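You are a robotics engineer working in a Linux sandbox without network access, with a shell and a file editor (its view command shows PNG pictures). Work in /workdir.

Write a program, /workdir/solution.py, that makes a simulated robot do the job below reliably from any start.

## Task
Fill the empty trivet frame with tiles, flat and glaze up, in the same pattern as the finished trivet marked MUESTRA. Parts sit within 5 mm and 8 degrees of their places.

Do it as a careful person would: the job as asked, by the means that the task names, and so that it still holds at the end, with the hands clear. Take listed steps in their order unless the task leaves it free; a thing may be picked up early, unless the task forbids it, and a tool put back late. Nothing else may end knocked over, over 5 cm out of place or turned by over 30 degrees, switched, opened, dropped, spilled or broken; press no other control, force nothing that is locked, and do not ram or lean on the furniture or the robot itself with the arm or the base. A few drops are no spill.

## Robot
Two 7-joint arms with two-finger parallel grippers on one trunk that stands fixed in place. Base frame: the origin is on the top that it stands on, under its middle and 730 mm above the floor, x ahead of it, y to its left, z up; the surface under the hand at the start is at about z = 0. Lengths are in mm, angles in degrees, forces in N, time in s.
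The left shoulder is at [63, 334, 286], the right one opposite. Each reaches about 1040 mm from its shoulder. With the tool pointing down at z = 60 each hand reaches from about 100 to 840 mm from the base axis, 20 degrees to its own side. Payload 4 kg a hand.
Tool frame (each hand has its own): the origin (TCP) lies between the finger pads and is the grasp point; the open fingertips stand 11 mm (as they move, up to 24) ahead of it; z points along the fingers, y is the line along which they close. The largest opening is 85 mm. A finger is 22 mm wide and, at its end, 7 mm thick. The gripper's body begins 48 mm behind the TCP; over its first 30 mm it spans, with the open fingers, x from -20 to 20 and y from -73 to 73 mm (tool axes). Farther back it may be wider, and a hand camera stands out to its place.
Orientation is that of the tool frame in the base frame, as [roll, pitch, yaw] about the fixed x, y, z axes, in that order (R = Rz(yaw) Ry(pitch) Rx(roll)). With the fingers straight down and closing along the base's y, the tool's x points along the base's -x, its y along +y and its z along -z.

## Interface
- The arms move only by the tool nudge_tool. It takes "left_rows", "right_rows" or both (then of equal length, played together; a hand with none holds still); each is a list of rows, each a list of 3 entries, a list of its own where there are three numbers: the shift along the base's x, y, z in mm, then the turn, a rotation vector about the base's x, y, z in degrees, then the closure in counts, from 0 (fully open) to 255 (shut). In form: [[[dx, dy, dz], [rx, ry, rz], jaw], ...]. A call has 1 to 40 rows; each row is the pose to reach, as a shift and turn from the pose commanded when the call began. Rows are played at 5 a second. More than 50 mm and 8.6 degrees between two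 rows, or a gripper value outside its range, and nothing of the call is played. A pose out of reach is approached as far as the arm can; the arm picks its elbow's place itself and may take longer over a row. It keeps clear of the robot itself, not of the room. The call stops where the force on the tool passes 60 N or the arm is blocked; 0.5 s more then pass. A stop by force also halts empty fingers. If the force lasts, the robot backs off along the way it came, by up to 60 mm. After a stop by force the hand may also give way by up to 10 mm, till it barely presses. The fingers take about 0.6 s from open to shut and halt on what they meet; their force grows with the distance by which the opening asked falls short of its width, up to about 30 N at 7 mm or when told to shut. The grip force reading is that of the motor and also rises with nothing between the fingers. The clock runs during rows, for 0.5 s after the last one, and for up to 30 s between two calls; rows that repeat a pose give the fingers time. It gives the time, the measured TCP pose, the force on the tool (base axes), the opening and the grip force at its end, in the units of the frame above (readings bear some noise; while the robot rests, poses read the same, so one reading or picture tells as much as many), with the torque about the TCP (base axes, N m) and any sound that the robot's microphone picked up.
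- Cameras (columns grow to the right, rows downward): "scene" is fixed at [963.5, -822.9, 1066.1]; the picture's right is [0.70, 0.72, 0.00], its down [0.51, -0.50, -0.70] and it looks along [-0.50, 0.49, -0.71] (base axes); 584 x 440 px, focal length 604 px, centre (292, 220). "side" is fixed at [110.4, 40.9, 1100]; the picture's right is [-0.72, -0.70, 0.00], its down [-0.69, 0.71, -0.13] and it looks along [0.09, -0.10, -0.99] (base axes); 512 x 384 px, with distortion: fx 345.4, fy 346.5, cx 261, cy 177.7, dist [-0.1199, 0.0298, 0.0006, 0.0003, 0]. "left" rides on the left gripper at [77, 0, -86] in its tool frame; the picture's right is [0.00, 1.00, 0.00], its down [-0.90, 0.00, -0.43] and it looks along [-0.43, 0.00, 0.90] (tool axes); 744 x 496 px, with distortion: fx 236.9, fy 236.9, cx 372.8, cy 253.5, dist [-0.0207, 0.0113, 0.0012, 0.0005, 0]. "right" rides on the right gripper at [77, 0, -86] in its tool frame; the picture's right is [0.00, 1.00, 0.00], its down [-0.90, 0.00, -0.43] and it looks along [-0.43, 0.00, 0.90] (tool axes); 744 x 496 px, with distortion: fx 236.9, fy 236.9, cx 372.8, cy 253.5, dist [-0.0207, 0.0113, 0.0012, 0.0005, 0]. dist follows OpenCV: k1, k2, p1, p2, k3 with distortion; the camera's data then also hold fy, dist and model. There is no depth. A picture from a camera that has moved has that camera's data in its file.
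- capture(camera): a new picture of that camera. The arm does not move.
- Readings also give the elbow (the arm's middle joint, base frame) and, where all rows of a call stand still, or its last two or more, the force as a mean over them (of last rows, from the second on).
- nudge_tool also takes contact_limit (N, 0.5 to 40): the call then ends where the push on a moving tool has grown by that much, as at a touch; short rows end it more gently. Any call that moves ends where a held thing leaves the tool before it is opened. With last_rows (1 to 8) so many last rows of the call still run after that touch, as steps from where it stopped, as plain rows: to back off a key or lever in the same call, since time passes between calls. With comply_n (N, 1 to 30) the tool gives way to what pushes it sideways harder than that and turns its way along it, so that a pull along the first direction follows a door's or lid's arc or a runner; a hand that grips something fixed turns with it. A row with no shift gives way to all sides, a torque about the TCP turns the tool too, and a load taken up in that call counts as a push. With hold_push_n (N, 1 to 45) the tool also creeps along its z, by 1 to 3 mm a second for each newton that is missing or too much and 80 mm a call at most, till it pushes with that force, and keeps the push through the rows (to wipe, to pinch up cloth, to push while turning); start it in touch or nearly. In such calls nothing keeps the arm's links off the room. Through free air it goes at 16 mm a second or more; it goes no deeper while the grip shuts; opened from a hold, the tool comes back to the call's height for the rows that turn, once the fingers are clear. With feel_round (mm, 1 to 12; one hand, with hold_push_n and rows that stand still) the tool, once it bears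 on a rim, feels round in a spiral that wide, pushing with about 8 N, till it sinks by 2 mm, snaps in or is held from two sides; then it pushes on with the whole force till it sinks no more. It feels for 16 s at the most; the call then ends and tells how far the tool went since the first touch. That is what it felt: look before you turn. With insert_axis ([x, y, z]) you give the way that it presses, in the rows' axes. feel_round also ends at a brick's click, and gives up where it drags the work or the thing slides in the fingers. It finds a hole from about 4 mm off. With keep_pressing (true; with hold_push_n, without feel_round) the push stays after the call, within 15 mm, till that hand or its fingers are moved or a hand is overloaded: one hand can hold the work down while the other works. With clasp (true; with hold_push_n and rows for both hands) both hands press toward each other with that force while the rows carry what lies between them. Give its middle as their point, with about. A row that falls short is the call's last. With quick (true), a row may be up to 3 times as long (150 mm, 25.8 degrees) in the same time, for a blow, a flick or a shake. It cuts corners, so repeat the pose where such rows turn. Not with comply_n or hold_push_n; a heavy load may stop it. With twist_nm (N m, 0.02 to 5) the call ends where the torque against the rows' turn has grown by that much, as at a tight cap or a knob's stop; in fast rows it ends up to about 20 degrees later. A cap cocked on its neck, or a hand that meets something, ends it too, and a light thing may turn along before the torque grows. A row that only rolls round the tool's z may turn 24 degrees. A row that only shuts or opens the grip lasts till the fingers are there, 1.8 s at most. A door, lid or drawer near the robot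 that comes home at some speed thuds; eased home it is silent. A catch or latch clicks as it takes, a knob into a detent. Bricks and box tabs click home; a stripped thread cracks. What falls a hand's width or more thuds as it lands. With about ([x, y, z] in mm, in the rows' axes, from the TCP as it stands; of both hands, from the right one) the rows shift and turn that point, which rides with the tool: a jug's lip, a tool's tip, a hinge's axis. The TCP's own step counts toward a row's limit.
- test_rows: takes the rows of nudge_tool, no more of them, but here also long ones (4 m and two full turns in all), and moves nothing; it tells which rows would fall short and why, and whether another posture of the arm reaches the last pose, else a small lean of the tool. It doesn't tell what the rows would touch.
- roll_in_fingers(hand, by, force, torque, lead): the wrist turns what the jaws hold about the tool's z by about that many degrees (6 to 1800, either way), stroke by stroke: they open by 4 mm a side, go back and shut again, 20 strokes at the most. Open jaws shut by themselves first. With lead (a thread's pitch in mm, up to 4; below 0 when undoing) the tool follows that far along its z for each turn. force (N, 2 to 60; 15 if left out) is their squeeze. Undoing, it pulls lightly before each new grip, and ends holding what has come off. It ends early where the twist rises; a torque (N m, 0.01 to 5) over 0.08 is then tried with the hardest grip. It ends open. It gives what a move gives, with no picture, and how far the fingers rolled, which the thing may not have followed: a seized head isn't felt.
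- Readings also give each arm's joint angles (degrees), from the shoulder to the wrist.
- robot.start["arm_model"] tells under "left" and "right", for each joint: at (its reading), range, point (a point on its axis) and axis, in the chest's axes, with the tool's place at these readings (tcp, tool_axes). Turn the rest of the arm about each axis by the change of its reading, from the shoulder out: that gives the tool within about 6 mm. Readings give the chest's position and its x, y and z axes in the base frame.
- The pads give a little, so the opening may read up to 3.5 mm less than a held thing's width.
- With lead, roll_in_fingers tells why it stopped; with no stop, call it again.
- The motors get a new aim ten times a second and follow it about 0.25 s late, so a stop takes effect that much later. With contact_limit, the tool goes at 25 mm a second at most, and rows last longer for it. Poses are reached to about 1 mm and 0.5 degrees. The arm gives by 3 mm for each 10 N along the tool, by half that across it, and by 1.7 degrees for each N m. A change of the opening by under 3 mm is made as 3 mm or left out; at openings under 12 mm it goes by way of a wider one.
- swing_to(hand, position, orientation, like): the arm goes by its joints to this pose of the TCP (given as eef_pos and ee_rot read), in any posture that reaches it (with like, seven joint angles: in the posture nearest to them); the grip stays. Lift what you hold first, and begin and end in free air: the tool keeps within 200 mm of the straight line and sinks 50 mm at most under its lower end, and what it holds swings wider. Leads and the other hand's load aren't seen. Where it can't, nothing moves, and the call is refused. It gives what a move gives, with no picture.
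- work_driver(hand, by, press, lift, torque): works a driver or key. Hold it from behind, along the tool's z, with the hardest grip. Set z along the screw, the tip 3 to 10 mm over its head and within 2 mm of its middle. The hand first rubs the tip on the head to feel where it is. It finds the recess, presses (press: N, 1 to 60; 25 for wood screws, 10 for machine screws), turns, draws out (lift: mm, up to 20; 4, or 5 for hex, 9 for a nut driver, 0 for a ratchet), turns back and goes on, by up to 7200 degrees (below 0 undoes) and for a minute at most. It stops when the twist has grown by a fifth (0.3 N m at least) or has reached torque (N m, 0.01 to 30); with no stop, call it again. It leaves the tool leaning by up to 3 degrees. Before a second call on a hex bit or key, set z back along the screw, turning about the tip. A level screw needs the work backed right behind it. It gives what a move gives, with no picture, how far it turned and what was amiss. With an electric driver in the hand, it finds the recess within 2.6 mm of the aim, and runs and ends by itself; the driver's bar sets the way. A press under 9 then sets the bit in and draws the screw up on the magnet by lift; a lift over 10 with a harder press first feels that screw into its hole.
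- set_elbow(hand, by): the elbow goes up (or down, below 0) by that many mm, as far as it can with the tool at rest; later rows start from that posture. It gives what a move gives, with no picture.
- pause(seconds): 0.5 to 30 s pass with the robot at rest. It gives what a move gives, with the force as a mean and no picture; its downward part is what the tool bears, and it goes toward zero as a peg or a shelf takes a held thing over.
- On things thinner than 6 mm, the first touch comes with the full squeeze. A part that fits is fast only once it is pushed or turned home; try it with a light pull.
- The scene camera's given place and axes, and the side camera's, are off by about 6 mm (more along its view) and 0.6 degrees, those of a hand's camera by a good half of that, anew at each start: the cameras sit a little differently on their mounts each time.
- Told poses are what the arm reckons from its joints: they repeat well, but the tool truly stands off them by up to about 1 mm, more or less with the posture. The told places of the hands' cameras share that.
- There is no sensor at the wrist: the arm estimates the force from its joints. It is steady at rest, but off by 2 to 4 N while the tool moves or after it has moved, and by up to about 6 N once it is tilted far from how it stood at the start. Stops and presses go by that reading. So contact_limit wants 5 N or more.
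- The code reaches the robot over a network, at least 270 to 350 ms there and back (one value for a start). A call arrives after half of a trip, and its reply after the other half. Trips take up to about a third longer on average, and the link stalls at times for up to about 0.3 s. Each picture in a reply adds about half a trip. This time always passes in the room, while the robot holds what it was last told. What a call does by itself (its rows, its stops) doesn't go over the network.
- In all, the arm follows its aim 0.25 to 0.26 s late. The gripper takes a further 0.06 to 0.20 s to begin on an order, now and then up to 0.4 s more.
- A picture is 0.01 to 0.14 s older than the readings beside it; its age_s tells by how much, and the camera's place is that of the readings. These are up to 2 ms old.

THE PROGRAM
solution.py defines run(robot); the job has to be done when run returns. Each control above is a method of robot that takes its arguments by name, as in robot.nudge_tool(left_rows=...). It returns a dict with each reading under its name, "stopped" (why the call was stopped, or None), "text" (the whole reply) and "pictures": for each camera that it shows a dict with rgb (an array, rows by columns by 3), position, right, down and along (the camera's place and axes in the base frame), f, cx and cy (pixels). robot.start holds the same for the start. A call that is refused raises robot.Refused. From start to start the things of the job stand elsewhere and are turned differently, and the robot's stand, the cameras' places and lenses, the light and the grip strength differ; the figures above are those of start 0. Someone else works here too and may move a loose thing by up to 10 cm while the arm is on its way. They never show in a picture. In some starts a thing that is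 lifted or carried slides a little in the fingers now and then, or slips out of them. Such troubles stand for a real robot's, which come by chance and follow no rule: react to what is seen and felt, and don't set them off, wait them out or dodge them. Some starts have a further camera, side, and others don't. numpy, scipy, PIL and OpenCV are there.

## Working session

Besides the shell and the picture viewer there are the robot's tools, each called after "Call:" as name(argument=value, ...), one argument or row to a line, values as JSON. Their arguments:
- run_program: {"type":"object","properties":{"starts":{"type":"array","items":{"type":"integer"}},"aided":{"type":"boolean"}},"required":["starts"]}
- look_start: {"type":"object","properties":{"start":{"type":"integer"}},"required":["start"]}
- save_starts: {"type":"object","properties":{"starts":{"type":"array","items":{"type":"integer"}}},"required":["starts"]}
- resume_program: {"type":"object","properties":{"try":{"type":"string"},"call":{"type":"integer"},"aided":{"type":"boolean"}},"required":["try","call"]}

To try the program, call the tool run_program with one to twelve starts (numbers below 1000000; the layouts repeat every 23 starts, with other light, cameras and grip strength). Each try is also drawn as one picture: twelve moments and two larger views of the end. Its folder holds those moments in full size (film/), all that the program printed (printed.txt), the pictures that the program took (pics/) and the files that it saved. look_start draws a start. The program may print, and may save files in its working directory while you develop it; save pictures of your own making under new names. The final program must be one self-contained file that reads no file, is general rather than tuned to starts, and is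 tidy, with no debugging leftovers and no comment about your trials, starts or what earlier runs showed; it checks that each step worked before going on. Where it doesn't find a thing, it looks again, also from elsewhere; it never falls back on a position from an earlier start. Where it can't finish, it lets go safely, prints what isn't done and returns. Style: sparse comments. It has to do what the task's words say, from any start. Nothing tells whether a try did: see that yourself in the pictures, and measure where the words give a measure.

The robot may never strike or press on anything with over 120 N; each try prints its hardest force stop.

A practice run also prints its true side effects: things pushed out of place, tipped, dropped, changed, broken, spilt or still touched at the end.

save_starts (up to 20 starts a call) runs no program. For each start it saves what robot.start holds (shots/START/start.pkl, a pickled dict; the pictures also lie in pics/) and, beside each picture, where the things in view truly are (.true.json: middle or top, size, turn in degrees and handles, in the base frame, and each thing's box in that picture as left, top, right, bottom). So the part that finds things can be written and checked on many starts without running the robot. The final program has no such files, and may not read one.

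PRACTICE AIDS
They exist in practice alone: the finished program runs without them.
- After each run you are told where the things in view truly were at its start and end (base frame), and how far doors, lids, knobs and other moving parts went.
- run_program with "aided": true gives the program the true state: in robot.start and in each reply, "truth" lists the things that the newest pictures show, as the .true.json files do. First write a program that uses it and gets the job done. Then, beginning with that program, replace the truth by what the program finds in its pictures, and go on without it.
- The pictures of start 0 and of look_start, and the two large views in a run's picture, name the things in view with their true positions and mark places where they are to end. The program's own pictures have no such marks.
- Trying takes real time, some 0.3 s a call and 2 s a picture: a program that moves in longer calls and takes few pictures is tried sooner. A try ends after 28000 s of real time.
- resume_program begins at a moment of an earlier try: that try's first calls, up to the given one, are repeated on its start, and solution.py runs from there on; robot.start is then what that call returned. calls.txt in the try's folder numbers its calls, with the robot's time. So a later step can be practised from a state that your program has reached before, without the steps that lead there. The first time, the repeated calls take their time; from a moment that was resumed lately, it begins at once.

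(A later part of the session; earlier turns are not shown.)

View /workdir/v/m0.png

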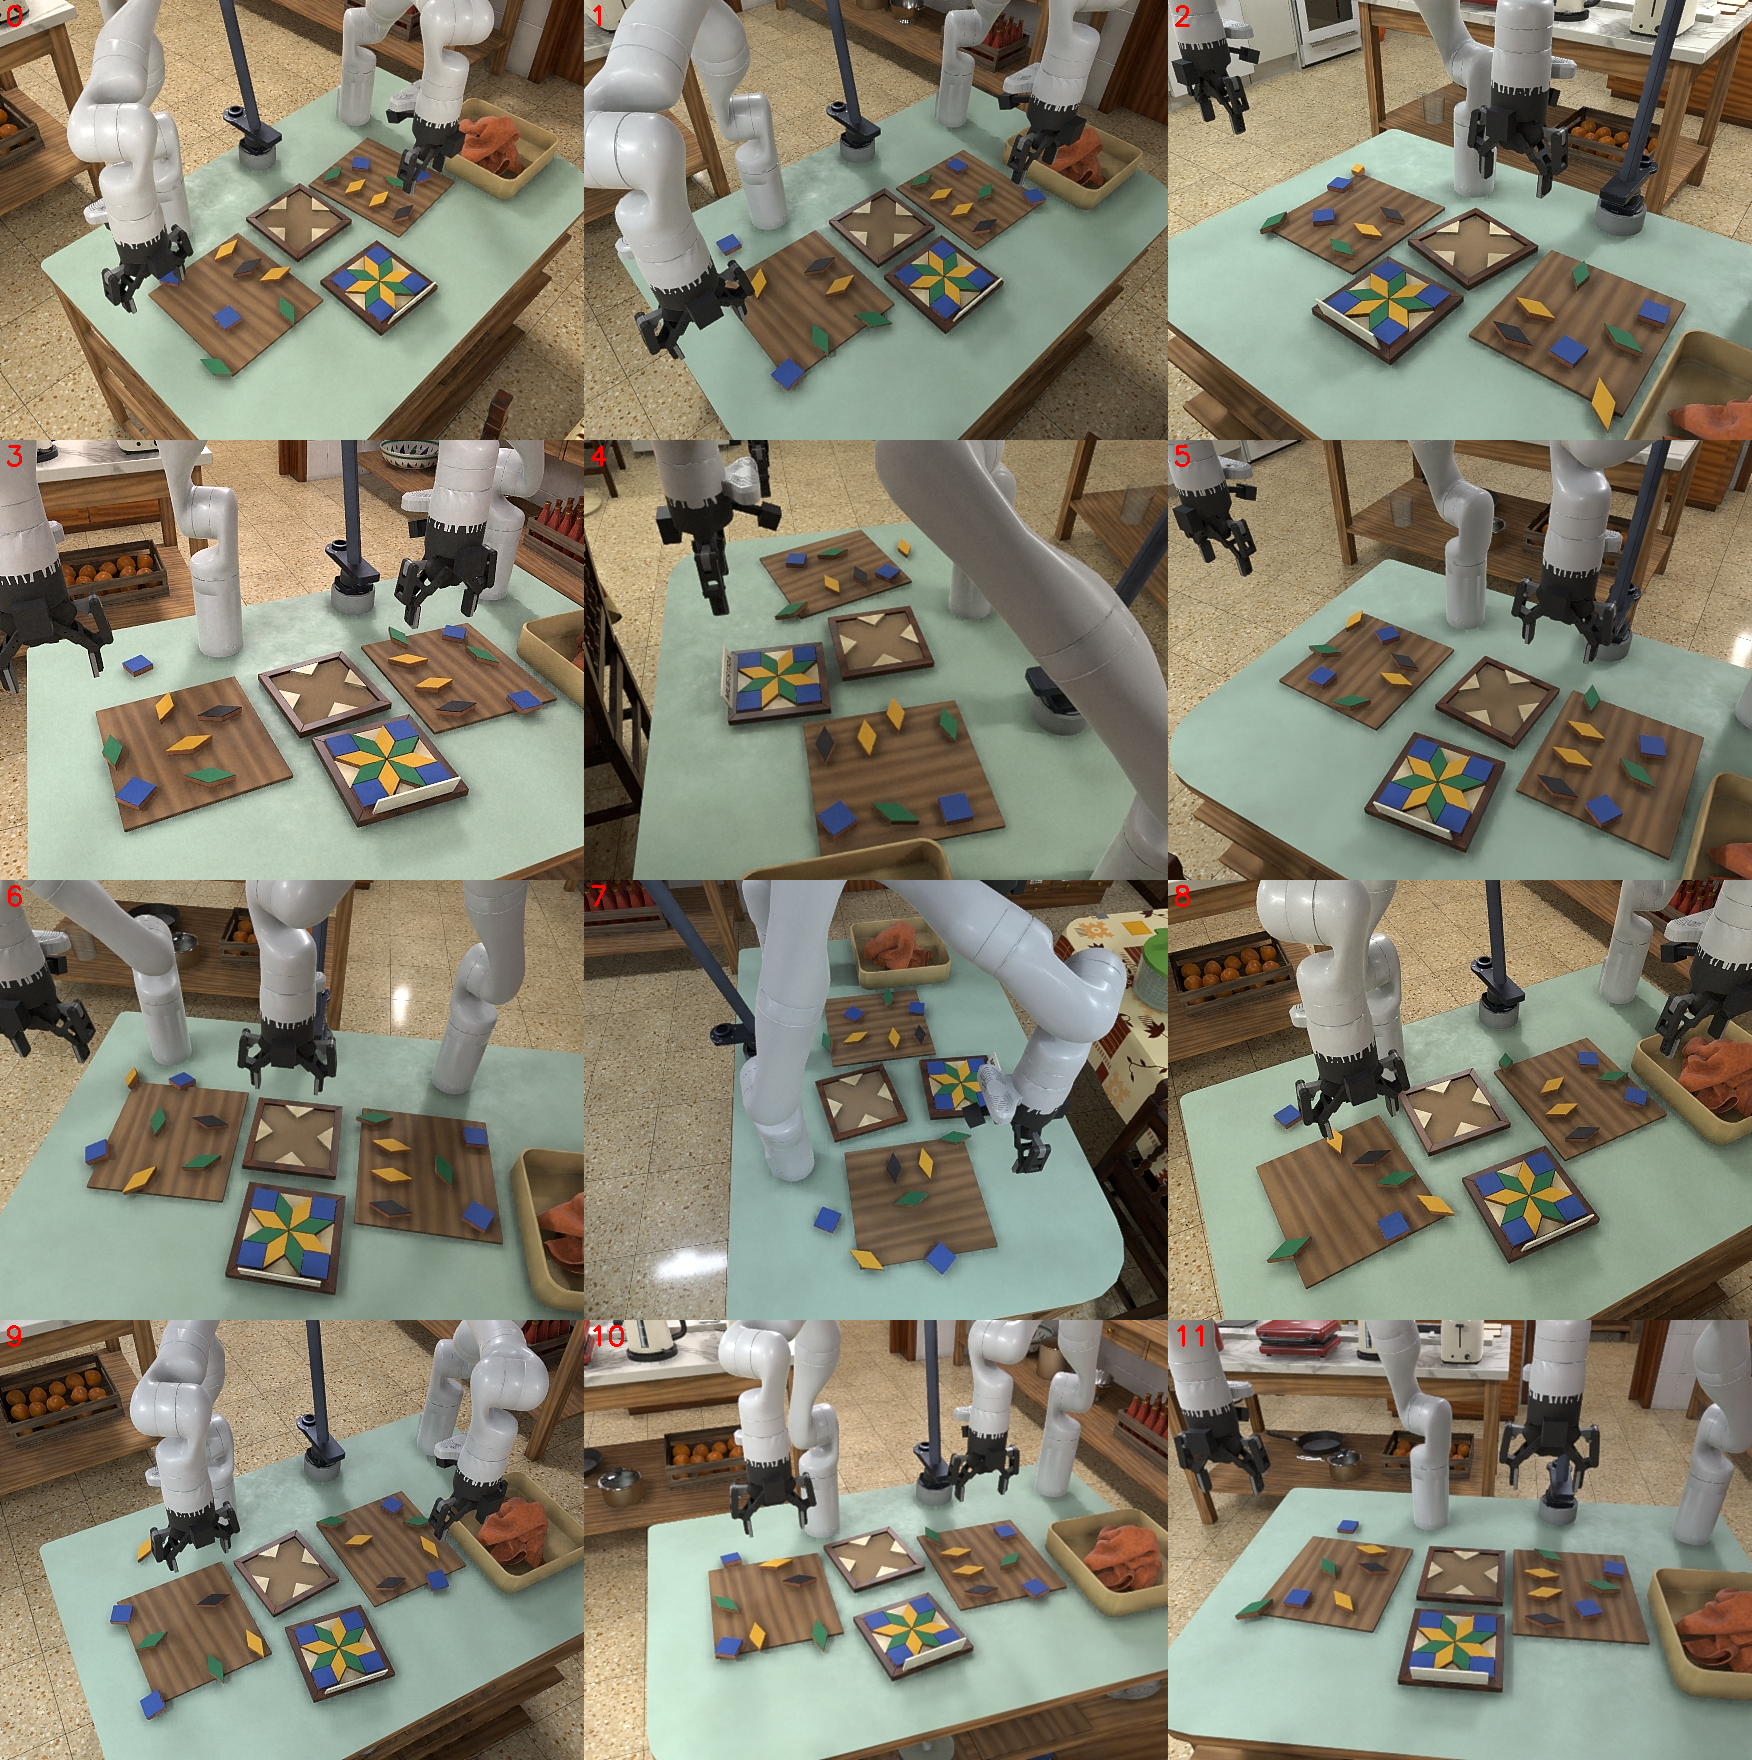

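View /workdir/v/m1.png

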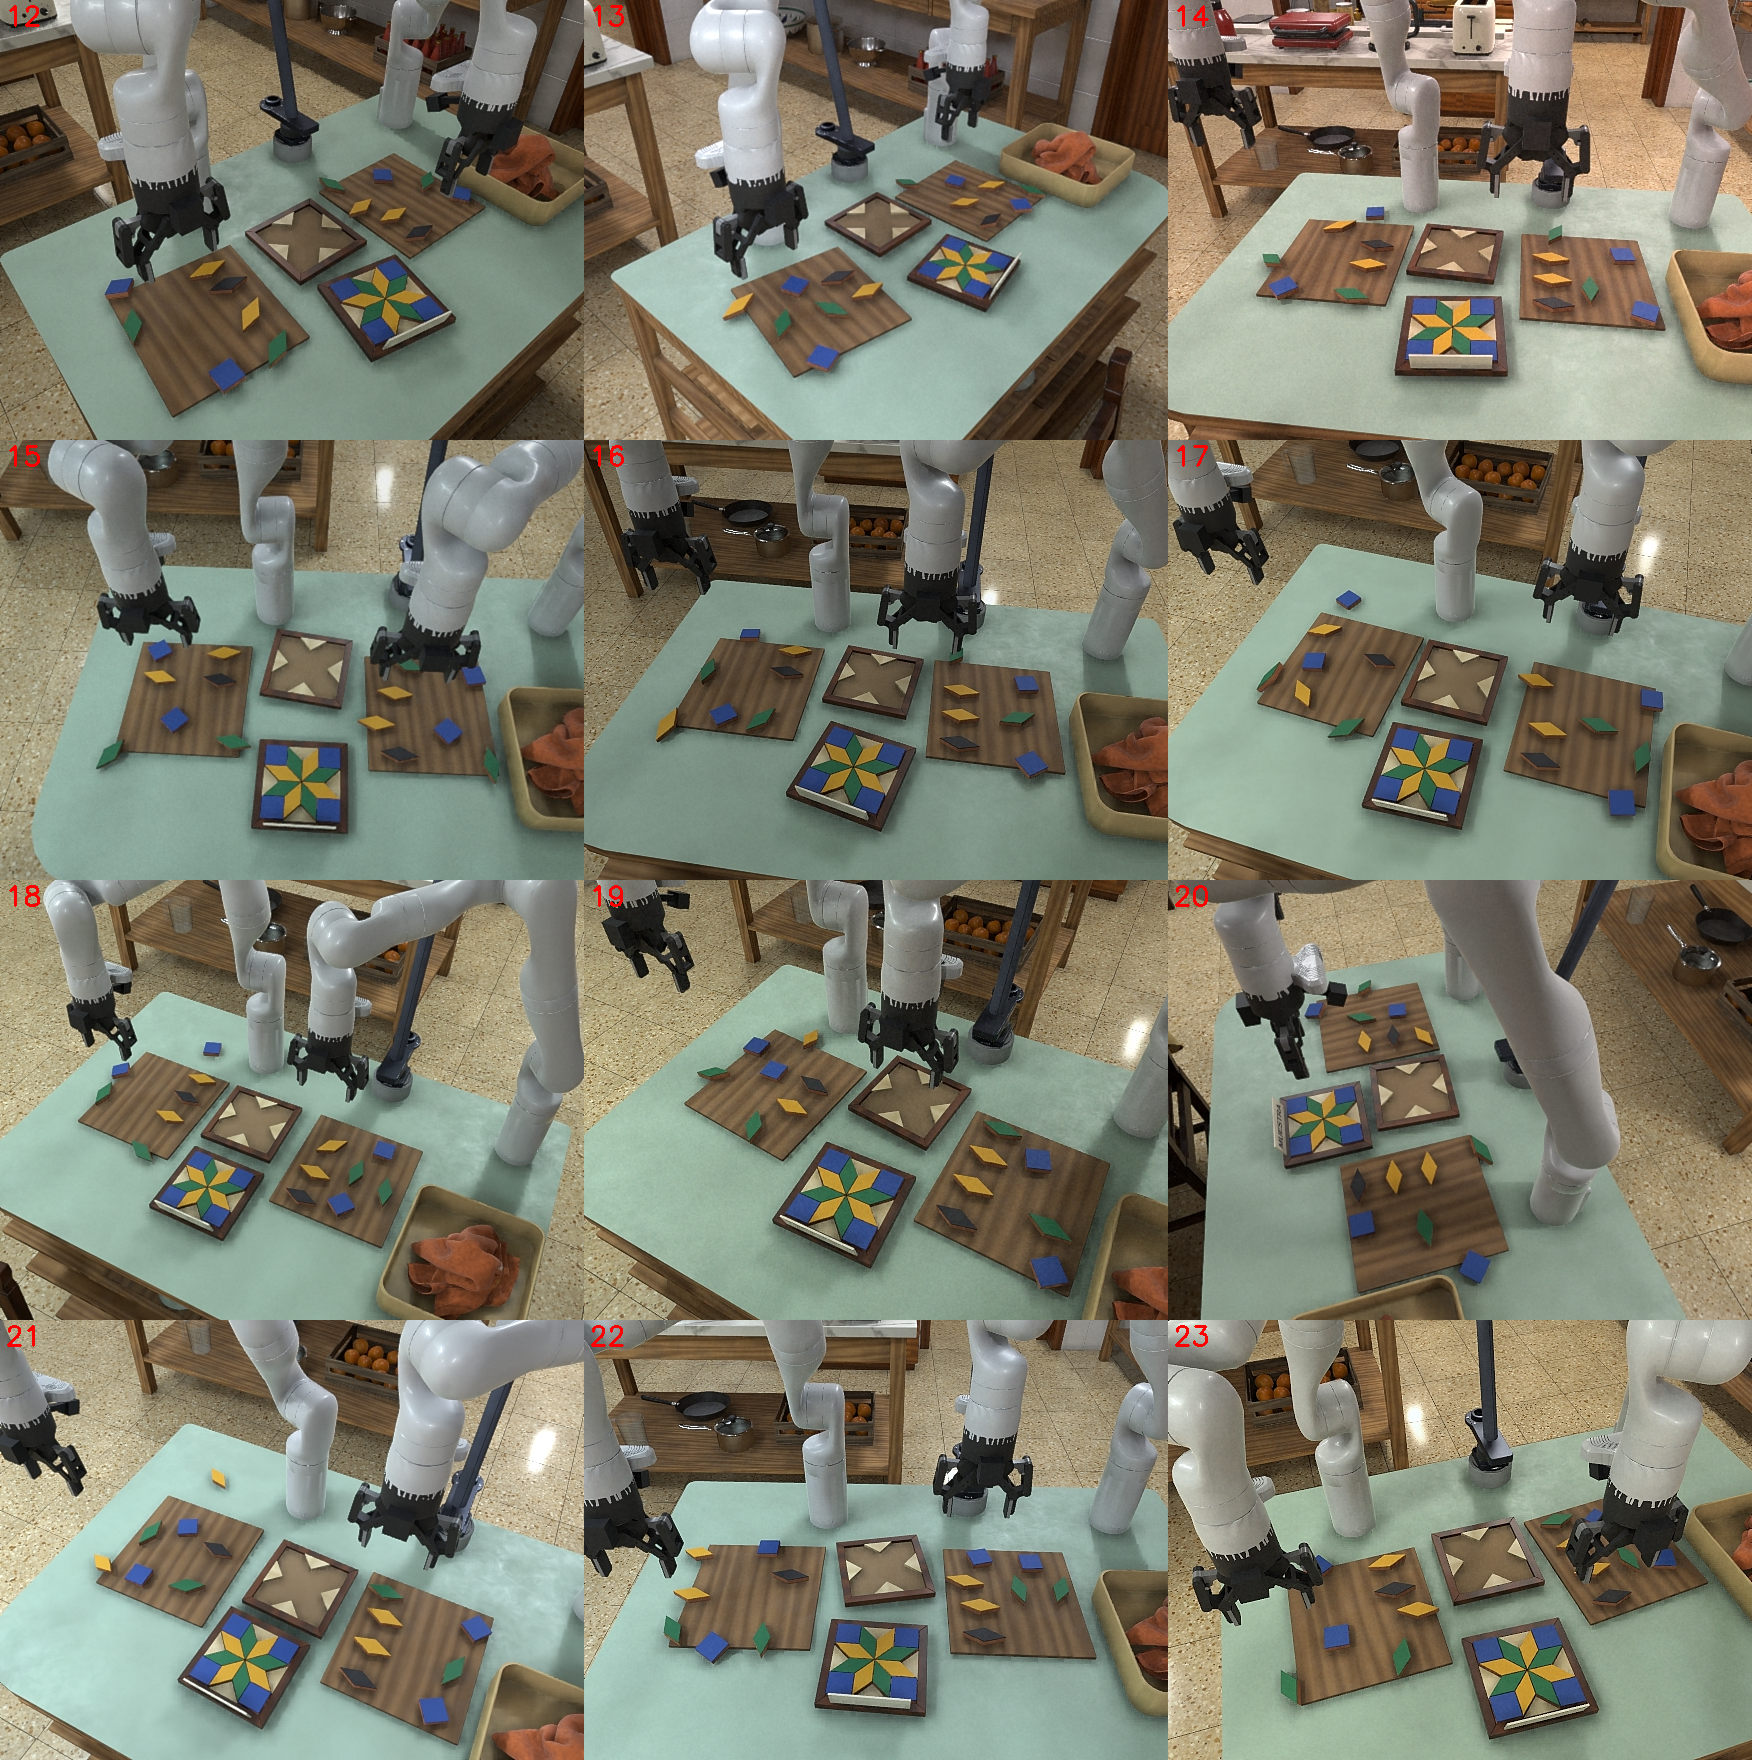

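```bash
cd /workdir; cat > tr.py <<'E'
import json,glob
def truth(s):
    T={}
    for f in glob.glob(f'shots/{s}/pics/*.true.json'):
        for t in json.load(open(f))['things']:
            T[(t['name'],tuple(t['centre']))]=t
    return list(T.values())
if __name__=='__main__':
  for s in range(26):
    print('==',s)
    o=[]
    for t in sorted(truth(s),key=lambda t:t['name']):
        n=t['name'].split()
        n=n[0][:3] if n[-1]=='tile' else t['name']+str(t['size'])
        o.append(f"{n} {[int(v) for v in t['centre']]} y{int(t['yaw'])}"+(f" T{t['tilt']}" if t['tilt'] else ''))
    print('; '.join(o).replace(', ',','))
E
python3 tr.py
```

```text
== 0
bla [419,96,15] y-93; blu [226,163,15] y124; blu [363,236,15] y71; blu [180,-421,15] y32; blu [351,-408,15] y-6; cut tile board[260.0,280.0,8.0] [315,-355,4] y-90; empty trivet frame[182.0,182.0,17.0] [252,-96,9] y-92; finished trivet[182.0,188.0,56.0] [517,-113,28] y-93; gre [203,79,15] y-86; gre [425,-307,15] y-22; gre [340,170,15] y-171; gre [422,-496,11] y-164 T20; yel [338,-257,15] y75; yel [347,90,15] y-90; yel [207,-287,15] y-83; yel [275,85,15] y-92
== 1
bla [439,29,15] y-98; blu [241,151,15] y-88; blu [454,206,15] y-111; blu [84,-454,7] y-2; blu [445,-530,15] y99; cut tile board[260.0,280.0,8.0] [315,-405,4] y-90; empty trivet frame[182.0,182.0,17.0] [270,-148,9] y-90; finished trivet[182.0,188.0,56.0] [484,-158,28] y-90; gre [223,34,15] y-91; gre [458,-338,14] y-138 T16; gre [362,125,15] y102; gre [427,-444,15] y-13; yel [351,-337,15] y-89; yel [367,31,15] y-96; yel [234,-463,15] y144; yel [295,32,15] y-98
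== 2
bla [423,-3,15] y-97; blu [243,161,15] y97; blu [402,85,15] y84; blu [253,-570,15] y14; blu [368,-498,15] y-42; empty trivet frame[182.0,182.0,17.0] [258,-195,9] y-103; finished trivet[182.0,188.0,56.0] [484,-212,28] y-92; gre [224,19,15] y-163; gre [423,-387,15] y-99; gre [330,142,15] y71; gre [442,-566,15] y-171; star tile board[260.0,280.0,8.0] [315,65,4] y-90; yel [351,-387,15] y-89; yel [351,-3,15] y-95; yel [176,-589,14] y-131 T16; yel [460,168,14] y-145 T14
== 3
bla [423,-3,15] y-97; blu [215,132,15] y-133; blu [450,121,15] y-90; blu [83,-504,7] y-68; blu [421,-556,15] y-46; empty trivet frame[182.0,182.0,17.0] [288,-199,9] y-85; finished trivet[182.0,188.0,56.0] [499,-180,28] y-91; gre [186,15,15] y2; gre [429,-445,15] y70; gre [304,136,15] y-159; gre [320,-578,15] y179; star tile board[260.0,280.0,8.0] [315,65,4] y-90; yel [349,-459,15] y-83; yel [351,-3,15] y-95; yel [240,-479,15] y-22; yel [267,-9,15] y69
== 4
bla [280,-470,15] y-79; blu [244,157,15] y91; blu [423,139,15] y-63; blu [215,-470,15] y42; blu [418,-566,15] y74; cut tile board[260.0,280.0,8.0] [334,-524,4] y-73; empty trivet frame[182.0,182.0,17.0] [281,-248,9] y-89; finished trivet[182.0,188.0,56.0] [492,-176,28] y-92; gre [207,-3,15] y-90; gre [446,-378,13] y16 T10; gre [336,147,15] y-34; gre [328,-576,15] y9; yel [348,-449,15] y-72; yel [351,-3,15] y-95; yel [149,-577,7] y88; yel [292,-44,15] y85
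== 5
bla [423,47,15] y-97; blu [256,165,15] y-161; blu [428,130,15] y-34; blu [223,-443,15] y-33; blu [405,-481,15] y-91; empty trivet frame[182.0,182.0,17.0] [276,-136,9] y-95; finished trivet[182.0,188.0,56.0] [520,-132,28] y-84; gre [192,29,15] y17; gre [434,-383,15] y123; gre [329,157,15] y-116; gre [335,-532,15] y-76; star tile board[260.0,280.0,8.0] [315,115,4] y-90; yel [338,-341,15] y-88; yel [351,47,15] y-95; yel [215,-543,15] y8; yel [279,47,15] y-97
== 6
bla [275,-182,15] y-96; bla [430,187,15] y-98; blu [239,359,15] y1; blu [424,343,15] y149; blu [164,-274,13] y-37 T13; blu [380,-384,14] y24 T15; empty trivet frame[182.0,182.0,17.0] [282,-5,9] y-90; finished trivet[182.0,188.0,56.0] [504,12,28] y-92; gre [217,155,15] y97; gre [377,-174,15] y-60; gre [330,289,15] y17; gre [288,-289,15] y-170; yel [433,-278,15] y-33; yel [358,188,15] y-96; yel [170,-388,13] y-169 T28; yel [286,190,15] y-98
== 7
bla [279,-387,15] y-96; bla [423,-3,15] y-97; blu [254,107,15] y-43; blu [437,102,15] y-15; blu [122,-477,7] y150; blu [334,-591,14] y-142 T14; cut tile board[260.0,280.0,8.0] [315,-455,4] y-90; empty trivet frame[182.0,182.0,17.0] [231,-190,9] y-80; gre [170,14,13] y98 T29; gre [432,-333,15] y178; gre [363,159,15] y78; gre [304,-464,15] y8; yel [351,-387,15] y-89; yel [351,-3,15] y-95; yel [190,-572,15] y142; yel [248,15,15] y21
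== 8
bla [286,-448,15] y-93; bla [423,-53,15] y-97; blu [249,90,15] y-30; blu [392,109,15] y-140; blu [97,-563,7] y-161; blu [442,-467,15] y-177; cut tile board[260.0,280.0,8.0] [327,-514,4] y-86; empty trivet frame[182.0,182.0,17.0] [238,-251,9] y-93; gre [172,-81,14] y-30 T14; gre [402,-638,15] y-83; gre [321,103,15] y-100; gre [354,-425,15] y80; yel [436,-385,15] y-146; yel [351,-53,15] y-95; yel [211,-497,15] y0; yel [283,-30,15] y-76
== 9
bla [423,-53,15] y-97; bla [279,-437,15] y-96; blu [217,85,15] y111; blu [463,49,13] y172 T16; blu [220,-634,15] y62; blu [455,-641,13] y90 T19; cut tile board[260.0,280.0,8.0] [315,-505,4] y-90; empty trivet frame[182.0,182.0,17.0] [276,-252,9] y-84; gre [195,-81,15] y-113; gre [439,-499,15] y-177; gre [294,113,15] y68; gre [316,-597,15] y99; yel [423,-401,15] y-175; yel [375,89,15] y-1; yel [59,-528,7] y-44; yel [279,-53,15] y-97
== 10
bla [423,-53,15] y-97; blu [236,98,15] y1; blu [449,65,15] y-75; blu [142,-569,11] y97 T12; blu [433,-602,15] y-117; cut tile board[260.0,280.0,8.0] [306,-498,4] y-91; empty trivet frame[182.0,182.0,17.0] [231,-244,9] y100; gre [198,-82,15] y7; gre [451,-422,14] y-1 T12; gre [343,57,15] y119; gre [303,-596,15] y37; star tile board[260.0,280.0,8.0] [315,15,4] y-90; yel [421,-543,15] y-1; yel [351,-53,15] y-95; yel [196,-470,15] y-89; yel [279,-53,15] y-97
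== 11
bla [423,-53,15] y-97; blu [244,109,15] y168; blu [382,35,15] y23; blu [121,-536,7] y86; blu [408,-559,15] y-95; cut tile board[260.0,280.0,8.0] [323,-499,4] y-97; empty trivet frame[182.0,182.0,17.0] [286,-226,9] y-90; finished trivet[182.0,188.0,56.0] [507,-222,28] y-90; gre [209,-35,15] y-123; gre [301,-528,15] y-140; gre [308,75,15] y-102; gre [447,-635,15] y136; yel [409,-462,15] y-135; yel [343,-49,15] y-75; yel [229,-448,15] y-99; yel [279,-53,15] y-97
== 12
bla [423,-3,15] y-97; blu [235,86,15] y-41; blu [397,173,15] y-60; blu [170,-558,14] y53 T15; blu [451,-507,15] y-90; cut tile board[260.0,280.0,8.0] [323,-467,4] y-95; empty trivet frame[182.0,182.0,17.0] [280,-195,9] y-90; finished trivet[182.0,188.0,56.0] [508,-197,28] y-102; gre [186,-33,15] y9; gre [462,-412,15] y121; gre [316,153,15] y-64; gre [269,-579,15] y-24; yel [376,-405,15] y-56; yel [351,-3,15] y-95; yel [235,-406,15] y87; yel [287,-40,15] y95
== 13
bla [423,47,15] y-97; blu [254,136,15] y-164; blu [441,153,15] y141; blu [260,-424,15] y-162; blu [444,-520,15] y-162; empty trivet frame[182.0,182.0,17.0] [225,-132,9] y-1; finished trivet[182.0,188.0,56.0] [484,-138,28] y-80; gre [166,46,13] y3 T10; gre [365,-423,15] y16; gre [425,230,15] y-176; gre [326,-513,15] y-51; star tile board[260.0,280.0,8.0] [315,115,4] y-90; yel [380,-335,15] y-101; yel [336,181,15] y-119; yel [222,-539,13] y-91 T11; yel [333,67,15] y-122
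== 14
bla [430,-10,15] y-97; blu [258,141,15] y97; blu [433,155,15] y-111; blu [132,-432,7] y102; blu [440,-532,15] y-135; cut tile board[260.0,280.0,8.0] [315,-455,4] y-90; empty trivet frame[182.0,182.0,17.0] [273,-210,9] y-94; finished trivet[182.0,188.0,56.0] [520,-188,28] y-84; gre [191,4,15] y-25; gre [447,-394,15] y77; gre [379,62,15] y177; gre [353,-596,13] y-125 T12; yel [351,-387,15] y-89; yel [358,-10,15] y-95; yel [212,-493,15] y-56; yel [286,-10,15] y-96
== 15
bla [437,-50,15] y-96; bla [279,-437,15] y-96; blu [239,125,15] y-79; blu [379,53,15] y131; blu [206,-586,15] y36; blu [383,-519,15] y-133; cut tile board[260.0,280.0,8.0] [315,-505,4] y-90; empty trivet frame[182.0,182.0,17.0] [230,-244,9] y-98; gre [217,-20,15] y-113; gre [466,-637,13] y144 T12; gre [449,131,15] y-176; gre [428,-390,15] y-100; yel [279,-571,15] y78; yel [368,-95,15] y-95; yel [207,-437,15] y-83; yel [293,-52,15] y-96
== 16
bla [423,-3,15] y-97; blu [237,136,15] y12; blu [452,130,15] y125; blu [161,-512,12] y-78 T12; blu [422,-478,15] y43; cut tile board[260.0,280.0,8.0] [315,-455,4] y-90; empty trivet frame[182.0,182.0,17.0] [266,-191,9] y173; finished trivet[182.0,188.0,56.0] [516,-194,28] y-104; gre [164,-16,13] y157 T11; gre [423,-399,15] y150; gre [341,111,15] y114; gre [301,-561,15] y3; yel [462,-580,14] y-9 T11; yel [351,-3,15] y-95; yel [207,-387,15] y-83; yel [279,-3,15] y-97
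== 17
bla [423,-53,15] y-97; blu [217,136,15] y95; blu [463,101,13] y-76 T15; blu [113,-583,7] y-113; blu [322,-568,15] y-165; cut tile board[260.0,280.0,8.0] [313,-502,4] y-92; empty trivet frame[182.0,182.0,17.0] [277,-261,9] y-90; gre [312,41,15] y-98; gre [459,-430,14] y132 T17; gre [360,128,15] y-11; gre [387,-638,14] y-10 T33; star tile board[260.0,280.0,8.0] [315,15,4] y-90; yel [409,-549,15] y-135; yel [351,-53,15] y-95; yel [230,-587,15] y-63; yel [237,-100,15] y83
== 18
bla [279,-437,15] y-96; bla [416,-56,15] y-96; blu [215,60,15] y-86; blu [394,29,15] y-37; blu [86,-481,7] y22; blu [272,-644,13] y35 T13; cut tile board[260.0,280.0,8.0] [315,-505,4] y-90; empty trivet frame[182.0,182.0,17.0] [270,-255,9] y-89; gre [303,26,15] y-1; gre [464,-436,12] y72 T22; gre [322,101,15] y11; gre [360,-628,15] y-172; yel [351,-437,15] y-89; yel [344,-57,15] y-94; yel [207,-437,15] y-83; yel [258,-52,15] y136
== 19
bla [440,97,15] y-99; blu [263,183,15] y-160; blu [460,256,15] y-143; blu [248,-455,15] y-177; blu [294,-375,15] y92; empty trivet frame[182.0,182.0,17.0] [227,-86,9] y83; finished trivet[182.0,188.0,56.0] [493,-83,28] y-88; gre [224,103,15] y-92; gre [437,-319,15] y25; gre [386,237,15] y-103; gre [360,-484,15] y-73 T13; star tile board[260.0,280.0,8.0] [334,168,4] y-92; yel [363,-282,15] y-94; yel [368,99,15] y-96; yel [169,-364,13] y-171 T10; yel [296,101,15] y-98
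== 20
bla [423,197,15] y-97; blu [246,408,13] y-133 T11; blu [428,278,15] y-180; blu [252,-276,15] y-98; blu [460,-337,14] y153 T15; cut tile board[260.0,280.0,8.0] [315,-255,4] y-90; empty trivet frame[182.0,182.0,17.0] [268,-12,9] y87; finished trivet[182.0,188.0,56.0] [475,21,28] y-90; gre [165,181,12] y-69 T21; gre [346,-274,15] y-24; gre [315,315,15] y-88; gre [320,-393,13] y-125 T13; yel [351,-187,15] y-89; yel [351,197,15] y-95; yel [207,-166,15] y113; yel [279,197,15] y-97
== 21
bla [423,-53,15] y-97; blu [223,117,15] y-129; blu [420,89,15] y-59; blu [253,-534,15] y-60; blu [411,-554,15] y-87; cut tile board[260.0,280.0,8.0] [318,-507,4] y-88; empty trivet frame[182.0,182.0,17.0] [280,-237,9] y-92; gre [221,-72,15] y88; gre [390,-449,15] y-63; gre [330,100,15] y162; gre [304,-601,15] y175; star tile board[260.0,280.0,8.0] [315,15,4] y-90; yel [420,-642,13] y-110 T11; yel [351,-53,15] y-95; yel [79,-561,7] y-123; yel [279,-53,15] y-97
== 22
bla [423,-9,15] y-98; blu [225,113,15] y-87; blu [212,7,15] y-74; blu [195,-447,15] y-179; blu [462,-499,14] y-123 T14; empty trivet frame[182.0,182.0,17.0] [244,-197,9] y10; finished trivet[182.0,188.0,56.0] [489,-207,28] y-93; gre [303,75,15] y-173; gre [427,-582,15] y35; gre [303,158,15] y-24; gre [443,-413,15] y-173; star tile board[260.0,280.0,8.0] [316,61,4] y-91; yel [337,-574,15] y-98; yel [351,-8,15] y-96; yel [214,-595,13] y70 T11; yel [285,-30,15] y-103
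== 23
bla [419,96,15] y-93; blu [226,163,15] y124; blu [363,236,15] y71; blu [180,-421,15] y32; blu [351,-408,15] y-6; cut tile board[260.0,280.0,8.0] [315,-355,4] y-90; empty trivet frame[182.0,182.0,17.0] [252,-96,9] y-92; finished trivet[182.0,188.0,56.0] [517,-113,28] y-93; gre [203,79,15] y-86; gre [425,-307,15] y-22; gre [340,170,15] y-171; gre [422,-496,11] y-164 T20; yel [338,-257,15] y75; yel [347,90,15] y-90; yel [207,-287,15] y-83; yel [275,85,15] y-92
== 24
bla [439,29,15] y-98; blu [241,151,15] y-88; blu [454,206,15] y-111; blu [84,-454,7] y-2; blu [445,-530,15] y99; cut tile board[260.0,280.0,8.0] [315,-405,4] y-90; empty trivet frame[182.0,182.0,17.0] [270,-148,9] y-90; finished trivet[182.0,188.0,56.0] [484,-158,28] y-90; gre [223,34,15] y-91; gre [458,-338,14] y-138 T16; gre [362,125,15] y102; gre [427,-444,15] y-13; yel [351,-337,15] y-89; yel [367,31,15] y-96; yel [234,-463,15] y144; yel [295,32,15] y-98
== 25
bla [423,-3,15] y-97; blu [243,161,15] y97; blu [402,85,15] y84; blu [253,-570,15] y14; blu [368,-498,15] y-42; cut tile board[260.0,280.0,8.0] [315,-455,4] y-90; empty trivet frame[182.0,182.0,17.0] [258,-195,9] y-103; gre [224,19,15] y-163; gre [423,-387,15] y-99; gre [330,142,15] y71; gre [442,-566,15] y-171; star tile board[260.0,280.0,8.0] [315,65,4] y-90; yel [351,-387,15] y-89; yel [351,-3,15] y-95; yel [176,-589,14] y-131 T16; yel [460,168,14] y-145 T14
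```

```bash
cd /workdir; python3 -c "
import cv2,numpy as np
a=cv2.imread('shots/3/pics/000_scene.png')[190:400,240:490]
b=cv2.imread('shots/10/pics/000_left.png')[0:260,200:450]
a=cv2.resize(a,None,fx=4,fy=4,interpolation=cv2.INTER_CUBIC)
b=cv2.resize(b,(808,840),interpolation=cv2.INTER_CUBIC)
cv2.imwrite('v/a.png',np.hstack([a,b]))"
```

```text
(no output)
```

View /workdir/v/a.png

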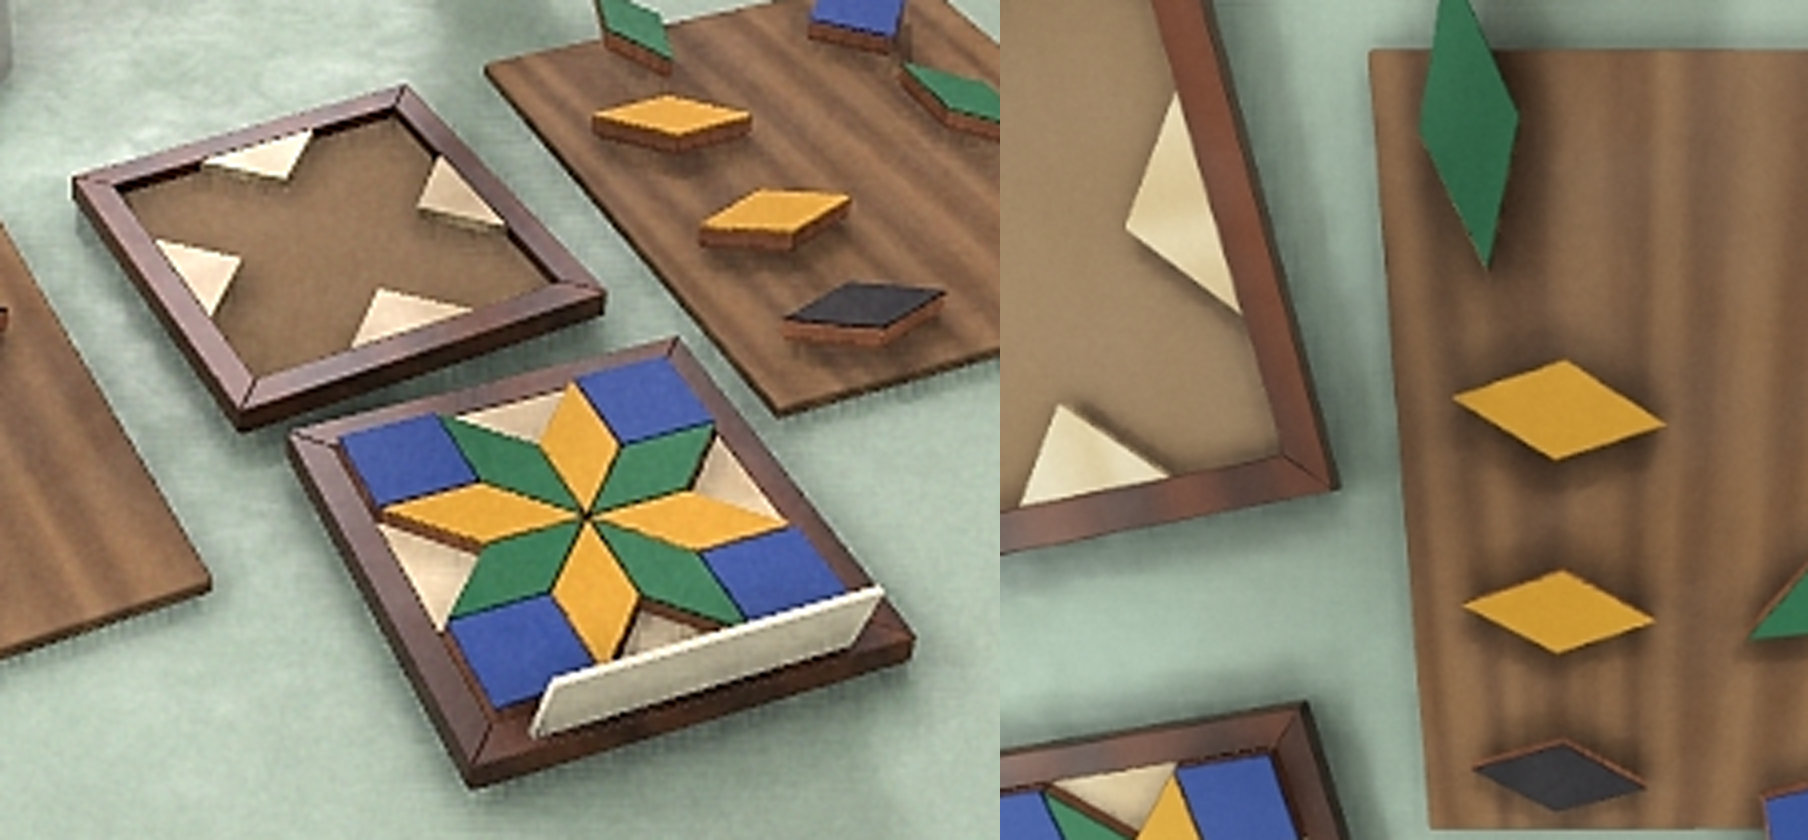

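```bash
cd /workdir; cat > base.py <<'E'
import numpy as np, pickle, time
from scipy.spatial.transform import Rotation as Rot
def down(yaw): return Rot.from_euler('xyz',[180,0,180+yaw],degrees=True)
class B:
    def __init__(s,robot):
        s.r=robot; s.st=dict(robot.start); s.jaw={'left':0,'right':0}; s.log=[]
    def pose(s,h): return np.array(s.st[h+'_eef_pos'],float),Rot.from_euler('xyz',s.st[h+'_ee_rot'],degrees=True)
    def rows(s,h,p,R,jaw=None,step=40,hold=1):
        p0,R0=s.pose(h); d=np.array(p,float)-p0; rv=(R*R0.inv()).as_rotvec(degrees=True)
        n=int(max(1,np.ceil(np.linalg.norm(d)/step),np.ceil(np.linalg.norm(rv)/8)))
        j=s.jaw[h] if jaw is None else jaw
        return [[(d*min(1,k/n)).tolist(),(rv*min(1,k/n)).tolist(),j] for k in range(1,n+1+hold)]
    def go(s,h,p,R,jaw=None,step=40,hold=1,**kw):
        if jaw is not None: s.jaw[h]=jaw
        t=time.time()
        o=s.r.nudge_tool(**{h+'_rows':s.rows(h,p,R,jaw,step,hold)},**kw); s.st.update(o)
        p1,R1=s.pose(h)
        print('go',h,np.round(p,1),'err',(p1-p).round(2),(R1*R.inv()).as_rotvec(degrees=True).round(2),'F',o[h+'_contact_force'],'op',o[h+'_opening'],'j',o[h+'_joint angles'],o['stopped'],list(o.get('pictures',{})),'t',o['t'],round(time.time()-t,1))
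        return o
    def cap(s,c,tag=''):
        o=s.r.capture(camera=c); s.st.update(o); s.log.append((tag,c,o)); return o
    def save(s): pickle.dump(s.log,open('log.pkl','wb'))
E
cat base.py > solution.py; cat >> solution.py <<'E'
def run(robot):
    b=B(robot)
    o=b.go('left',[300,-96,250],down(0)); print(o['text']); print(o.keys())
    o=b.cap('left'); print(o['text'])
    for z,yaws in((70,[0,90,170,90]),(130,[0,-90])):
        for y in yaws:
            b.go('left',[252,-96,z],down(y)); b.cap('left','frame')
    b.cap('scene')
    for y in (-90,0,90):
        b.go('left',[500,-113,110],down(y)); b.cap('left','sample')
    b.go('left',[252,-96,70],down(0))
    for k in range(3): b.go('left',[252,-96,70],down(0))
    for d in (0.2,0.4,0.6,0.3,0):
        b.go('left',[252+d,-96+d,70],down(d))
    for j in (60,100,120,140,160,180,200,255):
        b.go('left',[252,-96,70],down(0),jaw=j)
    b.cap('left','shut')
    for j in (255,165,125,60):
        b.go('left',[520,100,60],down(0),jaw=j)
        b.go('left',[520,100,28],down(0),jaw=j)
        for z in (26,25,24,23,22,21,20,19,18,17,16,15,14):
            o=b.go('left',[520,100,z],down(0),hold=2)
            if abs(o['left_contact_force'][2])>14: break
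        b.go('left',[520,100,60],down(0))
    b.go('left',[252,-96,100],down(0),jaw=255)
    b.go('left',[252,-96,45],down(0))
    o=b.go('left',[252,-96,25],down(0),step=1,contact_limit=6); print(o['text'])
    b.go('left',[252,-96,100],down(0))
    for h,p in (('right',[180,-421,40]),('right',[84,-454,40]),('left',[207,-287,40]),('left',[351,-408,40]),('left',[177,-297,40])):
        p0,R0=b.pose(h)
        o=robot.test_rows(**{h+'_rows':[[(np.array(p)-p0).tolist(),[0,0,0],0]]})
        print(h,p,{k:v for k,v in o.items()})
    b.save()
E
```

```text
(no output)
```

Call:
run_program(
  starts=[0],
  aided=true,
)

```text
start 0: the program ran to its end; ended at 147 s after 97 calls; force stops 0; side effects: none; picture: runs/003_start0/film.png
truly, at the start (base frame, mm): empty trivet frame middle [252.0, -96.0, 9.0], turned -92.0 degrees; green diamond tile middle [203.0, 79.0, 15.0], turned -86.0 degrees; yellow diamond tile middle [338.0, -257.0, 15.0], turned 75.0 degrees; green diamond tile middle [425.0, -307.0, 15.0], turned -22.0 degrees; yellow diamond tile middle [347.0, 90.0, 15.0], turned -90.0 degrees; green diamond tile middle [340.0, 170.0, 15.0], turned -171.0 degrees; yellow diamond tile middle [207.0, -287.0, 15.0], turned -83.0 degrees; green diamond tile middle [422.0, -496.0, 11.0], turned -164.0 degrees; yellow diamond tile middle [275.0, 85.0, 15.0], turned -92.0 degrees; blue square tile middle [226.0, 163.0, 15.0], turned 124.0 degrees; blue square tile middle [363.0, 236.0, 15.0], turned 71.0 degrees; blue square tile middle [180.0, -421.0, 15.0], turned 32.0 degrees; blue square tile middle [351.0, -408.0, 15.0], turned -6.0 degrees; finished trivet middle [517.0, -113.0, 28.0], turned -93.0 degrees; black diamond tile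 middle [419.0, 96.0, 15.0], turned -93.0 degrees; cut tile board middle [315.0, -355.0, 4.0], turned -90.0 degrees
truly, at the end (base frame, mm): empty trivet frame middle [252.0, -96.0, 9.0], turned -92.0 degrees; green diamond tile middle [203.0, 79.0, 15.0], turned -86.0 degrees; yellow diamond tile middle [338.0, -257.0, 15.0], turned 75.0 degrees; green diamond tile middle [425.0, -307.0, 15.0], turned -22.0 degrees; yellow diamond tile middle [347.0, 90.0, 15.0], turned -90.0 degrees; green diamond tile middle [340.0, 170.0, 15.0], turned -171.0 degrees; yellow diamond tile middle [207.0, -287.0, 15.0], turned -83.0 degrees; green diamond tile middle [422.0, -496.0, 11.0], turned -164.0 degrees; yellow diamond tile middle [275.0, 85.0, 15.0], turned -92.0 degrees; blue square tile middle [226.0, 163.0, 15.0], turned 124.0 degrees; blue square tile middle [363.0, 236.0, 15.0], turned 71.0 degrees; blue square tile middle [180.0, -421.0, 15.0], turned 32.0 degrees; blue square tile middle [351.0, -408.0, 15.0], turned -6.0 degrees; black diamond tile middle [279.0, -287.0, 15.0], turned -96.0 degrees; black diamond tile middle [419.0, 96.0, 15.0], turned -93.0 degrees; star tile board middle [306.0, 155.0, 4.0], turned -86.0 degrees
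 body; short by 29.0 mm and 0.0 degrees; no clear posture reaches the last pose from here; it does with the tool turned by [-11.0, 11.0, 0.0] degrees about the base axes)", 'truth': [{'name': 'empty trivet frame', 'centre': [252.0, -96.0, 9.0], 'size': [182.0, 182.0, 17.0], 'yaw': -92.0, 'tilt': 0, 'foot_top_z': [0.0, 17.0]}, {'name': 'green diamond tile', 'centre': [203.0, 79.0, 15.0], 'size': [78.0, 32.0, 14.0], 'yaw': -86.0, 'tilt': 0, 'foot_top_z': [8.0, 22.0]}, {'name': 'yellow diamond tile', 'centre': [338.0, -257.0, 15.0], 'size': [78.0, 32.0, 14.0], 'yaw': 75.0, 'tilt': 0, 'foot_top_z': [8.0, 22.0]}, {'name': 'green diamond tile', 'centre': [425.0, -307.0, 15.0], 'size': [78.0, 32.0, 14.0], 'yaw': -22.0, 'tilt': 0, 'foot_top_z': [8.0, 22.0]}, {'name': 'yellow diamond tile', 'centre': [347.0, 90.0, 15.0], 'size': [78.0, 32.0, 14.0], 'yaw': -90.0, 'tilt': 0, 'foot_top_z': [8.0, 22.0]}, {'name': 'green diamond tile', 'centre': [340.0, 170.0, 15.0], 'size': [78.0, 32.0, 14.0], 'yaw': -171.0, 'tilt': 0, 'foot_top_z': [8.0, 22.0]}, {'name': 'yellow diamond tile', 'centre': [207.0, -287.0, 15.0], 'size': [78.0, 32.0, 14.0], 'yaw': -83.0, 'tilt': 0, 'foot_top_z': [8.0, 22.0]}, {'name': 'green diamond tile', 'centre': [422.0, -496.0, 11.0], 'size': [78.0, 32.0, 14.0], 'yaw': -164.0, 'tilt': 20, 'foot_top_z': [-4.0, 27.0]}, {'name': 'yellow diamond tile', 'centre': [275.0, 85.0, 15.0], 'size': [78.0, 32.0, 14.0], 'yaw': -92.0, 'tilt': 0, 'foot_top_z': [8.0, 22.0]}, {'name': 'blue square tile', 'centre': [226.0, 163.0, 15.0], 'size': [43.0, 43.0, 14.0], 'yaw': 124.0, 'tilt': 0, 'foot_top_z': [8.0, 22.0]}, {'name': 'blue square tile', 'centre': [363.0, 236.0, 15.0], 'size': [43.0, 43.0, 14.0], 'yaw': 71.0, 'tilt': 0, 'foot_top_z': [8.0, 22.0]}, {'name': 'blue square tile', 'centre':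 [180.0, -421.0, 15.0], 'size': [43.0, 43.0, 14.0], 'yaw': 32.0, 'tilt': 0, 'foot_top_z': [8.0, 22.0]}, {'name': 'blue square tile', 'centre': [351.0, -408.0, 15.0], 'size': [43.0, 43.0, 14.0], 'yaw': -6.0, 'tilt': 0, 'foot_top_z': [8.0, 22.0]}, {'name': 'black diamond tile', 'centre': [279.0, -287.0, 15.0], 'size': [78.0, 32.0, 14.0], 'yaw': -96.0, 'tilt': 0, 'foot_top_z': [8.0, 22.0]}, {'name': 'black diamond tile', 'centre': [419.0, 96.0, 15.0], 'size': [78.0, 32.0, 14.0], 'yaw': -93.0, 'tilt': 0, 'foot_top_z': [8.0, 22.0]}, {'name': 'star tile board', 'centre': [306.0, 155.0, 4.0], 'size': [260.0, 280.0, 8.0], 'yaw': -86.0, 'tilt': 0, 'foot_top_z': [0.0, 8.0]}], 'pictures': {}}
```

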